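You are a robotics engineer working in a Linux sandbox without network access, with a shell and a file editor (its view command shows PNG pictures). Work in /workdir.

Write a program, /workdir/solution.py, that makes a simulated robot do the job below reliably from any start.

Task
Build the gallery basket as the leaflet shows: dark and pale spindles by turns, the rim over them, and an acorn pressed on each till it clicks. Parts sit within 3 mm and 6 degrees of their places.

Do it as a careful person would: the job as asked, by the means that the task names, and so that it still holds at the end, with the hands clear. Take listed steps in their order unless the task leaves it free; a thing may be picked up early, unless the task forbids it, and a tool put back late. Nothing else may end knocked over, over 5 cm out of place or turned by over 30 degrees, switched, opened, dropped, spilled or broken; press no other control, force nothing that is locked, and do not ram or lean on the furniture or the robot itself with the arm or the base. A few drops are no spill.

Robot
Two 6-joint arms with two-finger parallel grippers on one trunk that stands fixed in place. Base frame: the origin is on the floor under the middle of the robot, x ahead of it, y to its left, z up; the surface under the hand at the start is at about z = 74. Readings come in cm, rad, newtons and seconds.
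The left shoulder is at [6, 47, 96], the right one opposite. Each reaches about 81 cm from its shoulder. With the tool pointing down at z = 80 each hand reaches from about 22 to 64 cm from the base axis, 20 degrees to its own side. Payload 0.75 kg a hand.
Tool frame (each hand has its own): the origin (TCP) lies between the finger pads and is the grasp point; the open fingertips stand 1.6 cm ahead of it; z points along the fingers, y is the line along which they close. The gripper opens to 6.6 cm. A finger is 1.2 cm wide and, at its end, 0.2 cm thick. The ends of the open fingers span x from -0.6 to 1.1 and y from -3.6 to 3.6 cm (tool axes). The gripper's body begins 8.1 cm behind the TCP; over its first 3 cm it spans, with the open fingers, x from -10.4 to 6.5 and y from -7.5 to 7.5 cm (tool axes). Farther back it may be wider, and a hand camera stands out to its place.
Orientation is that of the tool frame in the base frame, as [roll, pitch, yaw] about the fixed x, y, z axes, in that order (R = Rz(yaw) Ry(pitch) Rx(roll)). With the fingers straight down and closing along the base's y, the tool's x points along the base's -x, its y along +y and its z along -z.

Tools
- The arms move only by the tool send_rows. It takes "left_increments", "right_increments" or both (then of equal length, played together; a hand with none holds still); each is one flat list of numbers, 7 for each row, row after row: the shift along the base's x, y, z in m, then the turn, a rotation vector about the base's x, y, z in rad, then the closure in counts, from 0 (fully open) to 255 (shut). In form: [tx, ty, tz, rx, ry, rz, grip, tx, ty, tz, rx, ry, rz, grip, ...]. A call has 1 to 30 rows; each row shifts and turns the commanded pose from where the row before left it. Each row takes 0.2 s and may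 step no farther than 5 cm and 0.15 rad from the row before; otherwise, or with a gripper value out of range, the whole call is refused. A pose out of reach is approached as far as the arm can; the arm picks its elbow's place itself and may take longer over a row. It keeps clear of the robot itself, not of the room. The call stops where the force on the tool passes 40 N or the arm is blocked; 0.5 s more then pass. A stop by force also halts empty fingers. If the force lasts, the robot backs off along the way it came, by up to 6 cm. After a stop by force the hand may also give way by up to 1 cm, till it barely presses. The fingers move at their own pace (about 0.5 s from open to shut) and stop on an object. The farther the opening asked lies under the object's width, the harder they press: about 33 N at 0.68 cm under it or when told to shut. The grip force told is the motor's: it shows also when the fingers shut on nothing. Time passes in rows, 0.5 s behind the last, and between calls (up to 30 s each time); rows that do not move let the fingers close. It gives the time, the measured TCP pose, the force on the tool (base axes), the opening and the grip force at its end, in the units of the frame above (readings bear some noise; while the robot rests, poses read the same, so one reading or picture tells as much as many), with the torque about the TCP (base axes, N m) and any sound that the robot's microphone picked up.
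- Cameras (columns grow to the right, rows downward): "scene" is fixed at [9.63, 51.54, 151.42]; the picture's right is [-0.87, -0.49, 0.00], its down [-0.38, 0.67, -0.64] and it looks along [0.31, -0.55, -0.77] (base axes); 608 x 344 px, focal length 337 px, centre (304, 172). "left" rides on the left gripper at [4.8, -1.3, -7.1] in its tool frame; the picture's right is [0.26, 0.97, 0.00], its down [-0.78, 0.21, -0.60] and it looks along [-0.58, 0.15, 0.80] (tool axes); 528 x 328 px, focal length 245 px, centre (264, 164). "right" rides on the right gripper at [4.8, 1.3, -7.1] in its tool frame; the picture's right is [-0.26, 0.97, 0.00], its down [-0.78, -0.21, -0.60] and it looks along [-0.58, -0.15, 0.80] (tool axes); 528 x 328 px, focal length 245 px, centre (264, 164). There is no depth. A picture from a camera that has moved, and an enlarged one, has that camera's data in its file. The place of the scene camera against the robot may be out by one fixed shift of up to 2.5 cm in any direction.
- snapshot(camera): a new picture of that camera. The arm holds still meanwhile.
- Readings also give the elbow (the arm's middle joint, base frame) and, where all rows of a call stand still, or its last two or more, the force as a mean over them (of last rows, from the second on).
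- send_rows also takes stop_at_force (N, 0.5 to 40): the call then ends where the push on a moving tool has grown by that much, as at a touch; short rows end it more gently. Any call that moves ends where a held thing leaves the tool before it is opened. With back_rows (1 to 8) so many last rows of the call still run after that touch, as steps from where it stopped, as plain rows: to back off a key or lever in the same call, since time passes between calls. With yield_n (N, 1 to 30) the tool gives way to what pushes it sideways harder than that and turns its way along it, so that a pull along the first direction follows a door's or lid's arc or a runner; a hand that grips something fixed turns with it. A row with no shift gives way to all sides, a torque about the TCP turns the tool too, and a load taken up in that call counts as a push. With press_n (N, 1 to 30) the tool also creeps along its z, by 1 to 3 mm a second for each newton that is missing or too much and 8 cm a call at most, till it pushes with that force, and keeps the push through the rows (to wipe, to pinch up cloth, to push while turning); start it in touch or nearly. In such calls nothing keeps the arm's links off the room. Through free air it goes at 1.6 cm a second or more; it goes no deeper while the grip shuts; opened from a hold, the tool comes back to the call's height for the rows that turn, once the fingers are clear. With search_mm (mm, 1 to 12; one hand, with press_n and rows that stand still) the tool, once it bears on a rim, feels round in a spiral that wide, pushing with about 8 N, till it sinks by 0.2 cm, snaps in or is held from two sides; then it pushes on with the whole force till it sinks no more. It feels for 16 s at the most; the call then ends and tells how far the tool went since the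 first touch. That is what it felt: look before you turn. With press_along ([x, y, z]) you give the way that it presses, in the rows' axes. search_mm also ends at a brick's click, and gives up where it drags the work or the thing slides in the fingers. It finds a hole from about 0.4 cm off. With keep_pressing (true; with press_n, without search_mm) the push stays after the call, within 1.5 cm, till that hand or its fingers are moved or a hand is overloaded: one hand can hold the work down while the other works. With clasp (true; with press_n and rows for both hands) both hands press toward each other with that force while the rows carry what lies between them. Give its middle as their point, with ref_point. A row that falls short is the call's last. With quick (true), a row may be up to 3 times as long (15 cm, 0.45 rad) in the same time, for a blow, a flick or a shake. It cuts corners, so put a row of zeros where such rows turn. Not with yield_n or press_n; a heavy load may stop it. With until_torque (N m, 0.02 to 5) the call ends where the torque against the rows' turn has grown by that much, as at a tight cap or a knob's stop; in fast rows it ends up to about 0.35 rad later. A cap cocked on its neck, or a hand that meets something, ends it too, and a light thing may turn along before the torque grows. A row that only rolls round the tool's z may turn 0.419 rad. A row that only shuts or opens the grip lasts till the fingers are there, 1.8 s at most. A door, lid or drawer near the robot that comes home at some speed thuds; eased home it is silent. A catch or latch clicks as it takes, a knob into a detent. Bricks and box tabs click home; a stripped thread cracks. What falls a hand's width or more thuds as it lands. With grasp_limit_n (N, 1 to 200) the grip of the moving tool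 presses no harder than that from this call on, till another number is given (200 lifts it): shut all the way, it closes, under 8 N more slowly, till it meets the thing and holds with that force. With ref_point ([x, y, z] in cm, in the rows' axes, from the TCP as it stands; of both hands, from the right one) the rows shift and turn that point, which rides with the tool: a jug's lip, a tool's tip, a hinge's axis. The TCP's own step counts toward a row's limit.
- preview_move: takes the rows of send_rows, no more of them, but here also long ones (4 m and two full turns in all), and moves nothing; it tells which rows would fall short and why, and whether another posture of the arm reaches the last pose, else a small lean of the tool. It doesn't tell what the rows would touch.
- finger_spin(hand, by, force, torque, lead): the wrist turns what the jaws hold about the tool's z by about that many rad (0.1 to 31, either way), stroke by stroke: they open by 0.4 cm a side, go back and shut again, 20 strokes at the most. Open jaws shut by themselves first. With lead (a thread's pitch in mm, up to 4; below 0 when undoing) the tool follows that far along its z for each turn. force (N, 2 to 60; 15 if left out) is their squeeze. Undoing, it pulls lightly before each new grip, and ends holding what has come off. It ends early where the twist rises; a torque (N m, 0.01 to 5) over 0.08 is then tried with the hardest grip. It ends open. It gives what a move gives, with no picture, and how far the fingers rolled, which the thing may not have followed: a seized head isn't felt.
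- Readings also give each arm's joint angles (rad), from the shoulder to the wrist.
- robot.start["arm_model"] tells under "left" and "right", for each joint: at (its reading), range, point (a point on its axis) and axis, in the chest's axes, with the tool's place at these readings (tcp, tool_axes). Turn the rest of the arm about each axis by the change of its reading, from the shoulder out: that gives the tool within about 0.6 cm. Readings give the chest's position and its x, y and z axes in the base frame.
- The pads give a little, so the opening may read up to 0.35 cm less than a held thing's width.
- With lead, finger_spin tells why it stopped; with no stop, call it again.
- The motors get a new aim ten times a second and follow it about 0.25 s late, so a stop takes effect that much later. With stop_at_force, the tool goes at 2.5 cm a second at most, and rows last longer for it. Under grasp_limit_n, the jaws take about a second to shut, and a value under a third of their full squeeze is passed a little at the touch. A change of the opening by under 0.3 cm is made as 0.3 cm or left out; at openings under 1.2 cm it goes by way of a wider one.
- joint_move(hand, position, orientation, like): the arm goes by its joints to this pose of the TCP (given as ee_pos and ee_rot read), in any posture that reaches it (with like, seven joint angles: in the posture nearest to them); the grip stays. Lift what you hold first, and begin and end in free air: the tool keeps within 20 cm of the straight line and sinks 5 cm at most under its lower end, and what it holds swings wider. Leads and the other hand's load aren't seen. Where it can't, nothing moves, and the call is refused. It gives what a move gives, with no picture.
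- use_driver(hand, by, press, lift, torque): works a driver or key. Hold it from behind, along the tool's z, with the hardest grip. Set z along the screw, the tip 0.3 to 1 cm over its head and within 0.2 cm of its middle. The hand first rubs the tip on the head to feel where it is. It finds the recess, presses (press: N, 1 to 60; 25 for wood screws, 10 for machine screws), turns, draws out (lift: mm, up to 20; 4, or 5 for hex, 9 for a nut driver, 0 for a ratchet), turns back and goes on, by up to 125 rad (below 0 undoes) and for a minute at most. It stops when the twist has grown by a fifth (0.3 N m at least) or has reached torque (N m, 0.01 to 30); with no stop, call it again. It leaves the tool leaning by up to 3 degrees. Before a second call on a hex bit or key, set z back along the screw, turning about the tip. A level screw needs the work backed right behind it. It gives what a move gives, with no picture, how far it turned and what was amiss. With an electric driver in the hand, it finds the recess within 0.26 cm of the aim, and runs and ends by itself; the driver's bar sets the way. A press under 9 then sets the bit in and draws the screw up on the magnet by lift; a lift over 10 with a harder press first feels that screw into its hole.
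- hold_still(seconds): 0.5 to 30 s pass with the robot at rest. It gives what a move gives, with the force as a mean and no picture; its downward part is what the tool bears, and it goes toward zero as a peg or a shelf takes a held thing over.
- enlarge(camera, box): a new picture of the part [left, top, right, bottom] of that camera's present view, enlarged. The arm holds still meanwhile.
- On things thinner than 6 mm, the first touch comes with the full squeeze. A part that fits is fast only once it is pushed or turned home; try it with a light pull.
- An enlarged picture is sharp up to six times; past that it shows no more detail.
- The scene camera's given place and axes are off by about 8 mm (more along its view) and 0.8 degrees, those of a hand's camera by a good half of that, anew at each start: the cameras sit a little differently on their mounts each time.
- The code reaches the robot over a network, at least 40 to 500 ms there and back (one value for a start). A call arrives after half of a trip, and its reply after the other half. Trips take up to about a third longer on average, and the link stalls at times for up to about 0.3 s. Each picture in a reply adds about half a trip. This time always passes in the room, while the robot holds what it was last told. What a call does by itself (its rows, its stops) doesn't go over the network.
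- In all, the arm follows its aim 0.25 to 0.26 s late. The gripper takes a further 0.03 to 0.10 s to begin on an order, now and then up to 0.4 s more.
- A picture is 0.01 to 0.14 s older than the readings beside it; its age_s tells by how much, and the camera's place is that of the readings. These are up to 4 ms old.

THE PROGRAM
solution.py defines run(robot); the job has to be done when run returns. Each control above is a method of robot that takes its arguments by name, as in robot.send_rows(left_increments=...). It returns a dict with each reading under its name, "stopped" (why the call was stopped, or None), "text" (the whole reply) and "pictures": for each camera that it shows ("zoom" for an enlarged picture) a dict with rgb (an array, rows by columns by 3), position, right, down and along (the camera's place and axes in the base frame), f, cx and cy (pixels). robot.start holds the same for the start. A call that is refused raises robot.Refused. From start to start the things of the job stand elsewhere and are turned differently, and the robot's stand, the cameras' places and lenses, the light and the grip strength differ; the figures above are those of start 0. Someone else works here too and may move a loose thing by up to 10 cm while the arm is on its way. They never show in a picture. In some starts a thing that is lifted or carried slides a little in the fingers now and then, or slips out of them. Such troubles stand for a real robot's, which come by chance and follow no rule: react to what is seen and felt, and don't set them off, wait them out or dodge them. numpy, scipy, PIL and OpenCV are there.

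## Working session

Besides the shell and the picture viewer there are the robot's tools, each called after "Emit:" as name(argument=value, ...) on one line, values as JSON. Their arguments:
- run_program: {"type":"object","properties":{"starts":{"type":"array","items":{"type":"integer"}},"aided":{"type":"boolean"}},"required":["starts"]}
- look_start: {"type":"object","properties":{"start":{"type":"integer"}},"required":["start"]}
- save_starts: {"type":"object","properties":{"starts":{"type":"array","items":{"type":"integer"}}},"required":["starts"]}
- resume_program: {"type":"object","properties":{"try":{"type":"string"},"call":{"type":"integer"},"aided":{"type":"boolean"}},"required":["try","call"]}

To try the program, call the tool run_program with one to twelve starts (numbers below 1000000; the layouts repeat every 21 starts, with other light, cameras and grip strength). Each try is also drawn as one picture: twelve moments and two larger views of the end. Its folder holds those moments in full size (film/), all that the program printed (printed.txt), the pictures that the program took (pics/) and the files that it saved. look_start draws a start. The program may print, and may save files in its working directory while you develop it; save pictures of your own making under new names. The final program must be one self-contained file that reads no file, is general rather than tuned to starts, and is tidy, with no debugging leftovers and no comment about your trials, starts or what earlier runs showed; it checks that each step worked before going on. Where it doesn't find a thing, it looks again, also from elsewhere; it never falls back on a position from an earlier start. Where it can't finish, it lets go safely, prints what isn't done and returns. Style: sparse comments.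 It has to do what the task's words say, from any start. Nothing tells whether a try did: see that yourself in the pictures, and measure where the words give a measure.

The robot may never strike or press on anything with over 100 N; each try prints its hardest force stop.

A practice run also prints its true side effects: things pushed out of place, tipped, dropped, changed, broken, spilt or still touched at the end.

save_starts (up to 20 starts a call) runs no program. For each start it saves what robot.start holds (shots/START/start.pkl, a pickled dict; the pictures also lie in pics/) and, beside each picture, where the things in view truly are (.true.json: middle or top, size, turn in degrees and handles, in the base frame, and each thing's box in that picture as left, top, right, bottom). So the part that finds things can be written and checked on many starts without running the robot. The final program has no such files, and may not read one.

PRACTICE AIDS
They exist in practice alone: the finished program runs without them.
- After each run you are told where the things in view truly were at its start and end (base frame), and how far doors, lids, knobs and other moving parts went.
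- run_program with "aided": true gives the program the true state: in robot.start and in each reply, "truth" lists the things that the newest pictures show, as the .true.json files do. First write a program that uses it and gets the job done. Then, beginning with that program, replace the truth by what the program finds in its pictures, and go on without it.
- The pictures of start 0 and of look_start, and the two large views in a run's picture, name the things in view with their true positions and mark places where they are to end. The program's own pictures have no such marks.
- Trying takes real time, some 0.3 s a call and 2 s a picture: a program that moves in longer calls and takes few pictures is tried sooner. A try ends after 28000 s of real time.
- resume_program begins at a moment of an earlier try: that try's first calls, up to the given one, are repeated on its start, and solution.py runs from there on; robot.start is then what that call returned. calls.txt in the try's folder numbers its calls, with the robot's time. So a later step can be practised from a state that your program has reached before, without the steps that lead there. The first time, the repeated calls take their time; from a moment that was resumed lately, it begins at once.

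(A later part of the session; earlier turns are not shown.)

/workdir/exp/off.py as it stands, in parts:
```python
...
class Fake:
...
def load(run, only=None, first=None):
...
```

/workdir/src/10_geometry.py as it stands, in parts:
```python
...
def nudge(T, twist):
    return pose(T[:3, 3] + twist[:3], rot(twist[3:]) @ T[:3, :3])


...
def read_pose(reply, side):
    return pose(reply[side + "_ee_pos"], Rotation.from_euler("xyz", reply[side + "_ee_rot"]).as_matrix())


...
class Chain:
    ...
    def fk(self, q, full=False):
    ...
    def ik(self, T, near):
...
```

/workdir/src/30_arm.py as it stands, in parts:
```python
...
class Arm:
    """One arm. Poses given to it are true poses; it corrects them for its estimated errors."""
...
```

```bash
cd /workdir; F='^  File\|^    \|Traceback\|^$'; grep -v "$F" runs/018_start4/log.txt | sed -n '/towed/,$p' | cut -c1-150; echo == 7;  grep -v "$F" runs/018_start7/log.txt | tail -8 | cut -c1-150; echo == 10; sed -n '/towed/,$p' runs/018_start10/log.txt | grep  'plan\|entered\|seated\|basket\|in hand' | cut -c1-130
```

```text
[135] towed [37.54 -0.49 74.  ] [37.5 -1.  74. ]
[135] checkpoint 135 t=270
[135] plan dark [ 60.  -21.5  74.9] [0. 0. 1.] cost 0.05 ('right', array([ 0.19,  0.07, -0.98]), array([31.8 ,  4.72, 74.7 ]))
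[138]   refit dark [ 0.15 -0.29  0.02  0.    0.01 -0.  ] share 0.78 n 161
[141]   refit dark [ 0.01 -0.02  0.01 -0.    0.    0.  ] share 0.65 n 140
[146]   at grip [-0.02 -0.01 -0.05  0.    0.    0.  ]
[147]   gripped 0.67 [ 0.03 -0.06 -0.11  0.   -0.    0.  ]
[152]   basket [-0.   -0.07 -0.01 -0.   -0.    0.  ] share 0.84 n 178 doubt 0.050
[153]   in hand [-0.21  0.19  0.07 -0.01 -0.03  0.  ] shares [0.69 0.33 0.69 0.33 0.45 0.24 0.34 0.26 0.49] 120
[158]   hover [-0.04 -0.04  0.44]
[159]    lower [0.09 0.31 0.72] lag 0.28
[160]    lower [0.05 0.15 0.39] lag 0.45
[161]    lower [0.06 0.17 0.39] lag 0.84
[161]   missed
[165]   hover [0.03 0.02 0.46]
[166]    lower [0.14 0.18 0.83] lag 0.37
[167]    lower [0.15 0.17 0.74] lag 0.78
[167]   missed
[170]   basket [-0.02  0.01  0.01 -0.   -0.    0.  ] share 0.85 n 179 doubt 0.047
[171]   in hand [-0.23  0.    0.02 -0.   -0.03 -0.  ] shares [0.67 0.67 0.67 0.28 0.68 0.17 0.38 0.17 0.35] 119
[175]   hover [0.03 0.   0.42]
[176]    lower [ 0.04 -0.02  0.38] lag 0.00
[177]    lower [0.21 0.39 0.31] lag 0.31
[178]    lower [0.17 0.26 0.26] lag 0.57
[178]   missed
[183]   hover [-0.03  0.07  0.28]
[184]    lower [0.12 0.02 0.81] lag 0.53
[185]    lower [0.15 0.05 0.86] lag 1.08
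[185]   missed
[188]   basket [ 0.01 -0.02 -0.01 -0.   -0.    0.  ] share 0.87 n 171 doubt 0.051
[189]   in hand [-0.75 -0.1   0.12  0.01 -0.1  -0.  ] shares [0.46 0.34 0.46 0.26 0.46 0.18 0.44 0.21 0.35] 73
[193]   hover [-0.05 -0.02  0.34]
[194]    lower [-0.   -0.2   0.41] lag 0.07
[195]    lower [0.16 0.18 0.29] lag 0.36
[196]    lower [0.25 0.34 0.2 ] lag 0.56
[196]   entered 4
[197]    lower [0.12 0.16 0.7 ] lag 0.40
[198]    lower [0.06 0.02 0.7 ] lag 0.90
[198]   seated 0.6999604724112203
[200] checkpoint 200 t=349
[200] plan dark [ 60.25 -16.51  74.9 ] [0. 0. 1.] cost 0.11 ('right', array([ 0.26,  0.15, -0.96]), array([42.72,  5.18, 74.69]))
[205]   refit dark [ 0.05 -0.38  0.02 -0.    0.01  0.  ] share 0.67 n 139
[207]   refit dark [ 0.05  0.01  0.02  0.   -0.01  0.  ] share 0.83 n 187
[211]   at grip [ 0.07 -0.    0.1   0.   -0.01  0.  ]
[212]   gripped 0.67 [ 0.07 -0.04  0.05  0.   -0.   -0.  ]
[217]   basket [-0.01  0.   -0.02 -0.    0.    0.  ] share 0.82 n 79 doubt 0.091
[219]   basket [-0.01  0.06 -0.02  0.   -0.   -0.  ] share 0.72 n 146 doubt 0.033
[221]   in hand [-0.    0.18  0.04 -0.   -0.01 -0.  ] shares [0.68 0.69 0.5  0.51 0.51 0.3  0.17 0.16 0.59] 138
[228]   hover [-0.08 -0.13 -0.19]
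[229]    lower [0.05 0.09 0.21] lag 0.21
[230]    lower [0.07 0.03 0.24] lag 0.46
[231]    lower [0.04 0.08 0.19] lag 0.64
[231]   entered 0
[232]    lower [-0.07  0.02  0.5 ] lag 0.22
[233]    lower [-0.1  -0.11 -0.11] lag 0.11
[233]   seated -0.1076816452979159
[235] checkpoint 235 t=395
[235] plan dark [ 60.51 -11.51  74.9 ] [0. 0. 1.] cost 0.17 ('right', array([ 0.34,  0.19, -0.92]), array([43.25, -5.72, 74.69]))
[240]   refit dark [-0.02 -0.45  0.02 -0.    0.01 -0.  ] share 0.83 n 153
[243]   refit dark [ 0.02 -0.03  0.05  0.   -0.   -0.  ] share 0.91 n 218
[251]   at grip [-0.07  0.1  -0.32  0.    0.    0.  ]
[252]   gripped 1.33 [-0.14  0.02 -0.52 -0.    0.01  0.  ]
<run_path>.Trouble: the fingers did not close on the part as expected
== 7
[132]   in hand [-0.06 -0.05 -0.08 -0.01  0.    0.01] shares [0.67 0.69 0.68 0.69 0.7  0.54 0.33 0.54 0.28] 67
[135]    lower [-0.03 -0.13 -0.15] lag 0.00
[137] checkpoint 137 t=247
[140]   examine [0.33 0.26 0.24 0.24 0.3  0.19 0.98 0.98 0.98 0.2  0.34 0.36 0.26]
[140]   refit acorn [ 0.    0.   -0.02 -0.    0.01  0.  ] share 0.98 n 131
[140] plan acorn [ 27.92 -12.4   74.96] [-0.99 -0.16  0.01] cost 0.88 ('right', array([ 0.7 ,  0.11, -0.7 ]), array([ 36., -22.,  74.]))
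[143]   refit acorn [0. 0. 0. 0. 0. 0.] share 0.00 n 0
<run_path>.Trouble: a part is not where it was
== 10
[186] plan dark [ 50.5 -10.   74.9] [0. 0. 1.] cost 0.01 ('right', array([ 0.08,  0.06, -1.  ]), array([46.98, -4.57, 74.7 ]))
[202]   basket [-0.05 -0.02  0.01  0.    0.   -0.  ] share 0.87 n 180 doubt 0.052
[203]   in hand [ 0.07  0.07  0.07  0.   -0.   -0.  ] shares [0.93] 168
[222]   basket [ 0.01 -0.01  0.02  0.    0.   -0.  ] share 0.88 n 171 doubt 0.052
[223]   in hand [-0.01  0.01  0.03 -0.    0.    0.  ] shares [0.92] 164
[242]   basket [ 0.    0.01  0.03  0.    0.   -0.  ] share 0.87 n 170 doubt 0.056
[243]   in hand [-0.2   0.01  0.01 -0.   -0.02  0.  ] shares [0.92] 162
[262]   basket [ 0.02  0.01  0.04  0.    0.   -0.  ] share 0.88 n 164 doubt 0.053
[263]   in hand [-0.67  0.04  0.01 -0.01 -0.08  0.  ] shares [0.87] 143
[280]   entered 7
[282]   seated -0.08588807668940035
[284] plan dark [ 51.24 -14.95  74.9 ] [0. 0. 1.] cost 0.00 ('right', array([ 0.,  0., -1.]), array([36.01, -4.17, 74.74]))
[304]   basket [-0.02  0.08  0.03  0.   -0.   -0.  ] share 0.90 n 179 doubt 0.032
[305]   in hand [-0.14  0.08 -0.    0.   -0.01  0.  ] shares [0.84] 141
[322]   basket [ 0.01 -0.04  0.04  0.   -0.   -0.  ] share 0.89 n 185 doubt 0.030
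[323]   in hand [-0.09  0.01  0.01 -0.   -0.01  0.  ] shares [0.9] 150
[345]   basket [ 0.02  0.02  0.05  0.    0.   -0.  ] share 0.87 n 149 doubt 0.037
[346]   in hand [-0.54 -0.06  0.04  0.01 -0.08  0.  ] shares [0.71 0.69 0.69 0.23 0.69 0.22 0.18 0.11 0.65] 113
[365]   basket [-0.02  0.01  0.02  0.   -0.   -0.  ] share 0.88 n 151 doubt 0.040
[366]   in hand [ 0.23  0.06 -0.02 -0.01  0.04  0.  ] shares [0.79] 139
[374]   entered 6
[376]   seated 0.0840739451493846
[378] plan dark [ 51.97 -19.89  74.9 ] [0. 0. 1.] cost 0.10 ('right', array([ 0.26,  0.15, -0.96]), array([36.46,  6.86, 74.72]))
[395]   basket [-0.02 -0.17  0.03 -0.   -0.    0.02] share 0.87 n 160 doubt 0.070
[399]   basket [-0.03 -0.16  0.07  0.    0.    0.02] share 0.84 n 185 doubt 0.040
[403]   in hand [ 0.05  0.07  0.02  0.   -0.   -0.  ] shares [0.89] 161
[422]   basket [-0.05 -0.16  0.03 -0.   -0.    0.02] share 0.87 n 167 doubt 0.058
[423]   in hand [ 0.45  0.   -0.11 -0.    0.06  0.  ] shares [0.97] 180
[444]   basket [ 0.03 -0.    0.06 -0.   -0.   -0.  ] share 0.87 n 162 doubt 0.075
[448]   basket [-0.02 -0.01  0.06  0.   -0.   -0.  ] share 0.79 n 177 doubt 0.040
[452]   in hand [ 0.19 -0.   -0.11  0.    0.02  0.  ] shares [0.95] 186
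[460]   entered 4
[461]   seated 0.0556601114954276
[463] plan dark [ 52.71 -24.84  74.9 ] [0. 0. 1.] cost 0.31 ('right', array([ 0.42,  0.24, -0.88]), array([47.14,  6.25, 74.77]))
[480]   basket [0. 0. 0. 0. 0. 0.] share 0.00 n 0 doubt 7.952
[484]   basket [ 0.08  0.2   0.1   0.   -0.01 -0.02] share 0.80 n 219 doubt 0.035
[488]   in hand [ 0.1   0.07  0.02  0.   -0.    0.  ] shares [0.83] 167
[508]   entered 1
[510]   seated -0.09772463129895925
[512] plan pale [61.5 24.  74.9] [0. 0. 1.] cost 0.06 ('left', array([ 0.19, -0.07, -0.98]), array([33.93,  1.26, 74.74]))
[533]   basket [-0.17 -0.07  0.   -0.   -0.    0.01] share 0.83 n 232 doubt 0.024
[534]   in hand [ 0.13 -0.   -0.09  0.    0.03 -0.  ] shares [0.88] 154
[552]   basket [-0.1   0.12 -0.03 -0.01 -0.   -0.02] share 0.87 n 246 doubt 0.023
[553]   in hand [ 0.15 -0.    0.04 -0.    0.01  0.  ] shares [0.85] 148
[569]   basket [-0.02  0.03 -0.02 -0.   -0.   -0.  ] share 0.84 n 234 doubt 0.025
[570]   in hand [ 0.01 -0.02  0.01  0.    0.   -0.  ] shares [0.9] 157
[579]   entered 4
[582]   seated 0.26704612090371427
[584] plan pale [61.95 28.98 74.9 ] [0. 0. 1.] cost 0.03 ('left', array([ 0.09, -0.03, -1.  ]), array([41.72,  8.85, 74.65]))
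[602]   basket [ 0.14 -0.06 -0.04 -0.01 -0.    0.01] share 0.64 n 181 doubt 0.028
[603]   in hand [-0.02  0.05 -0.02 -0.   -0.   -0.  ] shares [0.88] 152
[618]   basket [ 0.03 -0.01 -0.03 -0.01 -0.   -0.  ] share 0.62 n 179 doubt 0.030
[619]   in hand [ 0.62  0.   -0.06  0.    0.08  0.  ] shares [0.98] 190
[639]   basket [-0.03 -0.01 -0.02 -0.01 -0.   -0.  ] share 0.67 n 189 doubt 0.028
[640]   in hand [-0.39 -0.02  0.04  0.   -0.05 -0.  ] shares [0.85] 149
[648]   entered 4
[649]   seated 0.0360115462595445
[651] plan pale [62.41 33.96 74.9 ] [0. 0. 1.] cost 0.18 ('left', array([ 0.37, -0.13, -0.92]), array([41.27, -6.71, 74.73]))
[669]   basket [ 0.07 -0.06 -0.02  0.    0.   -0.  ] share 0.79 n 203 doubt 0.060
[673]   basket [ 0.01 -0.04  0.08 -0.   -0.    0.  ] share 0.68 n 187 doubt 0.041
[677]   in hand [ 0.03  0.01 -0.04  0.   -0.01 -0.  ] shares [0.83] 165
[693]   basket [ 0.01  0.08  0.01  0.   -0.   -0.01] share 0.84 n 189 doubt 0.094
[697]   basket [-0.01  0.11  0.08 -0.01 -0.   -0.  ] share 0.68 n 205 doubt 0.038
[701]   in hand [ 0.01 -0.02  0.03 -0.   -0.01 -0.  ] shares [0.83] 161
[708]   entered 2
[709]   seated -0.10342829530999609
[711] plan pale [62.86 38.94 74.9 ] [0. 0. 1.] cost 0.11 ('left', array([ 0.29, -0.05, -0.96]), array([49.28,  0.82, 74.81]))
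[728]   basket [ 0.03  0.12  0.06 -0.   -0.   -0.  ] share 0.73 n 219 doubt 0.043
[729]   in hand [-0.07  0.03  0.    0.   -0.01 -0.  ] shares [0.88] 156
[736]   entered 0
[738]   seated -0.009337880343096572
```

```bash
cd /workdir; awk -F'[][]' '$2>=203 && $2<=376' runs/018_start10/log.txt | grep 'hover\|lower\|miss\|enter' | sed 's/  */ /g' | awk '{printf "%s%s", $0, (/missed|entered/ ? "\n" : " ")}' | sed 's/\[[0-9]*\] //g; s/lower//g'; python3 exp/rp.py 018s4 135 138 222 4 0.75 >/dev/null
```

```text
hover [0.07 0.02 0.27]  [-0.04 -0.02 0.5 ] lag 0.23  [ 0.1 -0.07 0.44] lag 0.67 missed
hover [-0.07 -0.04 0.44]  [-0. -0.01 1.06] lag 0.62 missed
hover [ 0.01 -0.1 0.47]  [0.14 0.23 0.48] lag 0.01  [0.14 0.24 0.45] lag 0.46  [0.04 0.15 0.45] lag 0.91 missed
hover [0.05 0.06 0.45]  [0.03 0.04 0.44] lag 0.00  [0.18 0.2 0.44] lag 0.44  [0.18 0.2 0.43] lag 0.87 missed
hover [ 0.05 -0.03 0.37]  [0.08 0.14 0.61] lag 0.24  [0.23 0.28 0.38] lag 0.51  [0.15 0.21 0.39] lag 0.91 missed
hover [0.07 0.21 0.45]  [-0.02 0.06 0.38] lag 0.00  [0.09 0.15 0.35] lag 0.35  [0.03 0.05 0.35] lag 0.69 missed
hover [-0.05 -0.01 -0.09]  [0.13 0.15 0.41] lag 0.41  [0.19 0.23 1.13] lag 1.54 missed
hover [ 0.13 -0.05 0.6 ]  [-0.12 -0.21 -0.37] lag 0.00 entered 7
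 [-0.04 -0. 0.16] lag 0.16  [ 0.01 0. -0.09] lag 0.07 hover [0.03 0.34 0.32]  [0.11 0.09 0.69] lag 0.37  [0.18 0.15 0.59] lag 0.77 missed
hover [ 0.05 -0.05 0.48]  [0.22 0.18 1.01] lag 0.53  [0.17 0.19 0.72] lag 0.74 missed
hover [-0.22 0.08 0.18]  [0.08 0.26 0.65] lag 0.47  [0.11 0.27 0.58] lag 0.90 missed
hover [0.11 0. 0.63]  [-0.1 0.1 0.79] lag 0.15  [0. 0.21 0.58] lag 0.45  [0.11 0.18 0.57] lag 0.94 missed
hover [ 0.07 -0.01 0.37]  [0.08 0.43 0.6 ] lag 0.22  [0.01 0.34 0.47] lag 0.59 missed
hover [ 0.07 -0.11 0.67]  [0.22 0.13 1.16] lag 0.48  [0.01 0.18 0.74] lag 0.57 missed
hover [-0.04 -0.01 0.43]  [-0.12 0.19 0.54] lag 0.11  [0.13 0.23 0.22] lag 0.29  [ 0.16 0.05 -0.05] lag 0.25 entered 6
 [ 0.15 -0.01 0.2 ] lag 0.15  [ 0.09 -0.06 0.08] lag 0.23 
```

View /workdir/tmp/a.png

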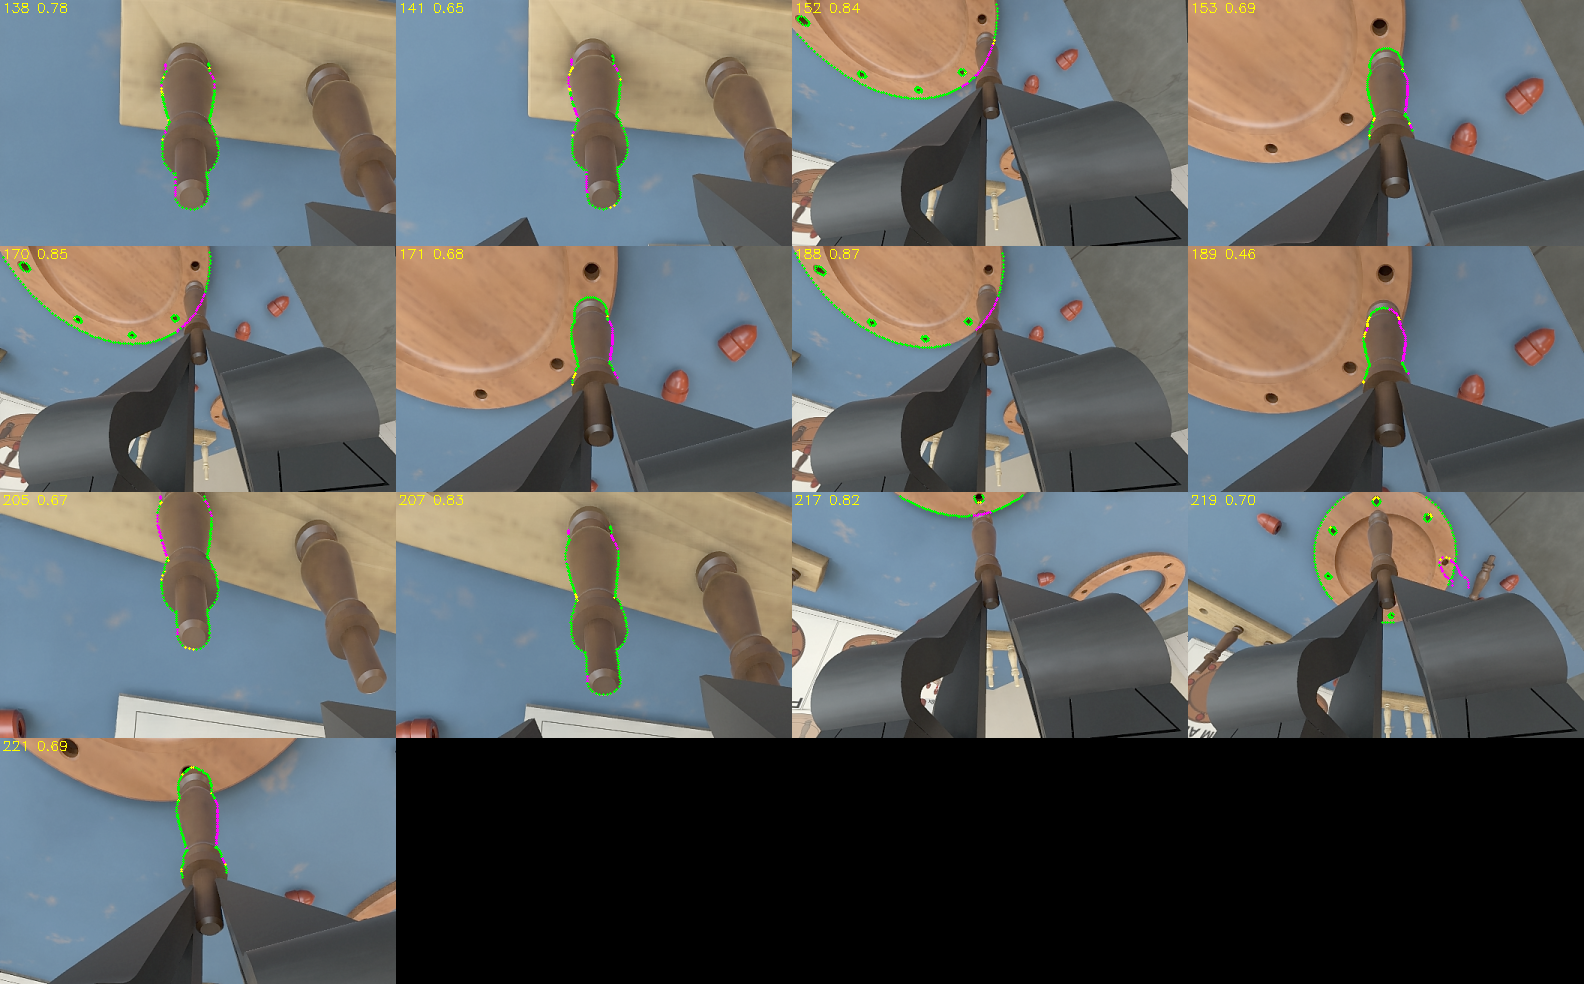

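```bash
cd /workdir; cat > exp/j1.py <<'E'
exec(open('/workdir/exp/off.py').read())
def track(run, side):
    start, rec, base = pickle.load(open(run + '/rec.pkl', 'rb'))
    A = Arm(Fake(start), side); C = read_pose(start, side); aim = A.q.copy(); q = A.q.copy(); out = []
    for i, (n, k, r) in enumerate(rec):
        if n == 'send_rows' and side + '_increments' in k:
            rows = np.array(k[side + '_increments']).reshape(-1, 7)
            a0, q0 = aim, q
            for row in rows:
                C = nudge(C, np.r_[row[:3] * 100, row[3:6]]); aim = A.chain.ik(C, aim)
            q = A.chain.ik(read_pose(r, side), aim)
            if r['stopped']: C, aim = read_pose(r, side), q
            out.append(dict(call=i + 1 + base, n=len(rows), a0=a0, a=aim, q0=q0, q=q, t=r['time'], F=np.array(r[side + '_wrist_force']), rows=rows, ja=np.array(r[side + '_joint angles'])))
    return A, out
if __name__ == '__main__':
    A, out = track(sys.argv[1], sys.argv[2])
    f = lambda v: ' '.join('%4d' % round(1000 * x) for x in v)
    t = 0
    for o in out:
        if int(sys.argv[3]) <= o['call'] <= int(sys.argv[4]):
            print(o['call'], o['n'], '%.1f' % (o['t'] - t), '| da', f(o['a'] - o['a0']), '| dq', f(o['q'] - o['q0']), '| e', f(o['q'] - o['a']), '| z %.2f' % A.chain.fk(o['q'])[2, 3], 'Fz', o['F'][2])
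        t = o['t']
    print(o['q'])
E
python3 exp/j1.py runs/018_start10 right 305 376
```

```text
306 3 2.0 | da   -4   32   -1    3  -14   -5 | dq    0   29    0    0  -14   -1 | e   -5  -18   17   18   -4  -11 | z 86.34 Fz 3.2
307 1 0.9 | da   -3   11   -3    1   -7   -3 | dq   -1   14    0    0   -4    0 | e   -3  -16   20   17   -2   -8 | z 85.59 Fz 1.2
308 1 0.9 | da   -2    2   -3    1   -4   -3 | dq   -1    5   -2    0   -1   -1 | e   -2  -13   20   16    1   -6 | z 85.40 Fz 0.2
309 1 0.9 | da   -2   -2   -1    1   -3   -2 | dq   -2    0   -2    0   -1   -2 | e   -2  -11   20   14    3   -6 | z 85.44 Fz 1.0
310 1 0.9 | da    0   -2    0    1   -2   -1 | dq   -1    0   -1    0   -2   -1 | e   -3  -10   19   13    4   -5 | z 85.49 Fz -0.8
311 1 0.9 | da    0   -1    0    1   -1    0 | dq    0    1   -2    0    1    0 | e   -3   -7   17   12    6   -5 | z 85.50 Fz -0.5
312 1 0.9 | da    0   -2    2    1   -2    0 | dq    0    0   -1    9  -11   -1 | e   -4   -5   14   20   -2   -6 | z 85.51 Fz 1.8
313 2 1.1 | da    1    4   11   -8   -6    1 | dq   -1   -1    6   -6   -2   -4 | e   -5   -9   10   21    2  -11 | z 85.38 Fz 1.0
314 2 1.1 | da    1    6    6   -1   -7    5 | dq    0    1    2   -1   -6   -2 | e   -6  -15    6   21    3  -17 | z 85.28 Fz 9.5
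315 2 1.3 | da    0  -44  -11    0   22    0 | dq    1   -3   -1   -4   22    4 | e   -6   26   17   17    3  -13 | z 85.46 Fz -2.4
316 1 0.9 | da    0    0   -3    3   -4    1 | dq   -1   -2   -3    6   -2    0 | e   -7   25   17   21    5  -14 | z 85.63 Fz -2.9
317 1 0.8 | da    1    1   -1   -2   -3    1 | dq    1   -1    1   -4   -5    3 | e   -7   23   18   18    4  -13 | z 85.66 Fz -3.6
318 2 1.1 | da    0    8    3    2  -10   -1 | dq    0   -2    2    0  -11    0 | e   -8   14   17   16    3  -12 | z 85.70 Fz -0.9
319 2 1.1 | da    0   33    1    2    2    0 | dq    0    7   -3    2    0   -1 | e   -8  -13   13   16    1  -13 | z 85.41 Fz 1.1
320 2 1.1 | da    0  -48  -12    0   22    0 | dq    0   -4   -8    2   22    0 | e   -8   31   16   18    0  -13 | z 85.87 Fz -4.2
321 3 1.3 | da    0  -24  -32    0   56    0 | dq    0  -29  -28   -1   52    1 | e   -8   26   21   17   -4  -13 | z 88.19 Fz -4.5
324 3 2.0 | da    1   56   27   -5  -39    3 | dq    1   14   14    0  -31    0 | e   -8  -16    7   22    4  -15 | z 87.04 Fz 3.5
325 1 0.9 | da    1   14    9   -4  -13    3 | dq    0   14   10   -7  -16    3 | e  -10  -16    9   19    1  -15 | z 86.01 Fz 3.0
326 1 0.9 | da    1    5    1    1   -2    1 | dq    1    8    5   -1   -2    1 | e   -9  -13   13   16    1  -14 | z 85.45 Fz -0.2
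327 1 0.8 | da    0   -1   -2    2    0    0 | dq    1    1    0    0    1    1 | e   -9  -11   15   14    3  -14 | z 85.39 Fz 0.3
328 1 0.9 | da    0   -2   -2    2   -1    0 | dq    1    2   -2    0   -3    1 | e   -8   -8   15   12    1  -13 | z 85.37 Fz 0.4
329 1 0.9 | da   -1   -3   -1    2    1   -1 | dq    0    0    0    0    0    0 | e   -7   -5   15   10    0  -12 | z 85.37 Fz -0.8
330 1 0.9 | da   -1   -3    0    2    1   -1 | dq    0    0    0    9    0   -1 | e   -6   -3   16   16   -2  -12 | z 85.37 Fz 0.2
331 2 1.1 | da   -1    5    8   -6  -16   -1 | dq    0   -1    3   -5  -14    0 | e   -4   -9   11   17    0  -11 | z 85.35 Fz 2.2
332 2 1.1 | da   -1    7    5    0   -3    0 | dq    0    2   -1    0   -1    0 | e   -3  -14    5   17    2  -11 | z 85.28 Fz 10.8
333 2 1.1 | da    0  -46  -12    0   22    0 | dq   -1   -7    3    2   16   -1 | e   -4   25   20   19   -4  -13 | z 85.57 Fz -3.5
334 1 0.9 | da    0    2   -4   -2    0    1 | dq   -1   -2   -2    0    3   -1 | e   -4   21   22   21   -1  -14 | z 85.74 Fz -4.7
335 1 0.9 | da    0    3   -3   -2   -2    1 | dq   -1    0   -6   -2    2    4 | e   -5   17   19   20    3  -12 | z 85.91 Fz -3.9
336 1 0.9 | da    1    3    1    0   -3   -1 | dq    0    1   -3   -1    1    1 | e   -6   14   14   19    7   -9 | z 85.97 Fz -2.2
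337 1 0.9 | da    1    3    3    1   -4   -2 | dq    1   -2    3    1   -6   -5 | e   -6   10   13   20    5  -12 | z 85.98 Fz -1.5
338 1 0.9 | da    1    4    2    0    1    1 | dq   -1    0    0    2   -5   -1 | e   -8    5   12   22   -1  -15 | z 85.98 Fz 0.5
339 1 1.0 | da    1    4    2   -2    4    2 | dq    3    1    3   -8    6    5 | e   -6    2   13   16    1  -12 | z 85.83 Fz -0.1
340 2 1.0 | da   -1   23    2    5   -7   -2 | dq   -1    5    3   10   -6   -2 | e   -6  -16   14   20    1  -12 | z 85.48 Fz 1.1
341 2 1.1 | da    0    8    3   -4   -9    0 | dq    0    4    0   -1   -8    1 | e   -6  -20   11   24    2  -12 | z 85.28 Fz 7.5
342 2 1.1 | da    0    7    5   -3   -6    0 | dq    0    0   -1   -3   -1   -1 | e   -5  -26    6   24    7  -13 | z 85.27 Fz 12.2
343 2 1.1 | da    0  -48  -12    0   22    0 | dq    1   -2    2   -5   10    2 | e   -5   20   19   19   -5  -11 | z 85.32 Fz -3.7
344 3 1.3 | da    0  -25  -30    0   55    0 | dq   -1  -18  -30    0   61   -1 | e   -5   27   19   19    0  -11 | z 87.13 Fz -4.7
347 2 2.3 | da   -6  114 -107   16   95   -9 | dq   -5   72 -104   15   93   -7 | e   -5  -15   22   19   -2   -9 | z 86.32 Fz -0.5
348 1 0.9 | da    0   12   -5   -1   -5    0 | dq   -1   11   -3    1   -2   -1 | e   -6  -15   25   20    1  -10 | z 85.81 Fz -0.1
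349 1 0.8 | da    1    4   -3   -1   -3    0 | dq   -1    3   -4   -4   -3    0 | e   -7  -16   25   17    2  -11 | z 85.73 Fz 0.8
350 1 0.9 | da    1    2   -1    2   -2    0 | dq    0    2    0   -1   -4    1 | e   -7  -16   26   15   -1  -11 | z 85.62 Fz -0.6
351 1 0.9 | da    1    0   -1    2    1    0 | dq    2    1   -2    0    1    2 | e   -6  -15   25   13   -1   -9 | z 85.61 Fz 0.8
352 2 1.1 | da   -1    5    8    3  -12   -2 | dq    0    6   -2    8  -14    1 | e   -6  -14   15   18   -3   -7 | z 85.34 Fz 0.6
353 2 1.1 | da   -1    3   13   -5   -5   -2 | dq    0    0    4    0   -1    0 | e   -5  -17    6   23    0   -5 | z 85.21 Fz 7.5
354 2 1.1 | da    0  -48  -13    0   22    0 | dq    0    1   -4   -3   25    0 | e   -5   31   15   20    3   -4 | z 85.34 Fz -4.4
355 1 0.9 | da    0   -5    2   -1   -6   -2 | dq    0   -8   -4   -2   -4   -4 | e   -5   28    8   19    5   -7 | z 85.90 Fz -2.0
356 1 0.9 | da    0    1    5    0   -3    1 | dq    0   -3    8    0   -8    0 | e   -4   25   11   19    0   -8 | z 85.82 Fz 0.4
357 1 1.1 | da    0    3    0    0    3    1 | dq    0   -1    2    0    0    0 | e   -4   21   13   18   -3   -9 | z 85.84 Fz -2.3
358 1 0.9 | da   -1    4   -2    0    2    1 | dq   -2   -1    1    1    0   -1 | e   -5   16   17   19   -5  -12 | z 85.86 Fz -1.0
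359 1 0.8 | da    1    4   -3    0    2    2 | dq    0    0   -1   -3    3    7 | e   -6   11   19   17   -5   -6 | z 85.89 Fz -2.2
360 1 0.9 | da    1    5   -2    1    1   -3 | dq    0    0   -1    0    4   -3 | e   -7    7   20   16   -1   -6 | z 85.91 Fz -2.6
361 2 1.1 | da    1   22    1    2   -9   -2 | dq    0   -1    1    0  -11    0 | e   -7  -16   21   13   -3   -4 | z 85.90 Fz 1.9
362 2 1.3 | da    1   10    0    2    1   -2 | dq    0    8    0    7   -3   -6 | e   -8  -18   21   18   -8   -8 | z 85.48 Fz 3.2
363 2 1.1 | da    0  -47  -13    0   23    0 | dq    1   -1  -12    0   27    1 | e   -7   29   22   18   -3   -7 | z 85.90 Fz -5.5
364 3 1.3 | da    0  -21  -36    0   57    1 | dq    0  -23  -33    0   52    1 | e   -7   26   25   18   -8   -7 | z 88.14 Fz -5.2
367 3 2.0 | da    5  -37  130  -15 -144    8 | dq    3  -32  103  -14 -123    6 | e   -9   31   -2   19   13   -9 | z 86.80 Fz -1.5
368 1 0.9 | da    2   41   15   -2  -20    2 | dq    0   -1   30    0  -32   -2 | e  -11  -11   14   21    1  -12 | z 86.00 Fz 2.7
369 1 0.9 | da    2    9   -6   -2    3    3 | dq    4    4    4   -5   -2    7 | e   -8  -16   24   18   -3   -9 | z 85.69 Fz 0.5
370 1 0.9 | da   -1    6   -9    2    4   -2 | dq    0    6   -7    0    4    0 | e   -7  -17   26   16   -3   -8 | z 85.61 Fz -0.3
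371 1 0.9 | da   -1    2   -4    2    1   -1 | dq    1    3   -6    0    3    1 | e   -6  -17   25   14   -1   -6 | z 85.62 Fz -0.2
372 2 1.1 | da   -2    6    6    3  -13   -2 | dq   -1    8   -1    7   -8   -2 | e   -4  -15   17   18    4   -5 | z 85.23 Fz 2.9
373 2 1.1 | da   -1    3   12   -5  -15   -1 | dq   -3    1   10    0  -19   -4 | e   -6  -17   15   23    0   -9 | z 84.92 Fz 2.8
374 2 1.1 | da    2    3    3   -5    4    4 | dq    0    4    3   -5   -1    3 | e   -8  -16   15   22   -5  -10 | z 84.65 Fz 2.3
375 2 1.0 | da    2    6    6    1   -8    1 | dq    1    3    7   -2  -10    1 | e   -9  -20   16   19   -7   -9 | z 84.30 Fz 3.5
376 2 1.1 | da    1    4   -1    3    0    0 | dq    0    1    3    0   -2    0 | e   -9  -23   20   17   -9   -9 | z 84.18 Fz 4.8
[ 0.01 -0.09  1.51 -0.    1.66  0.06]
```

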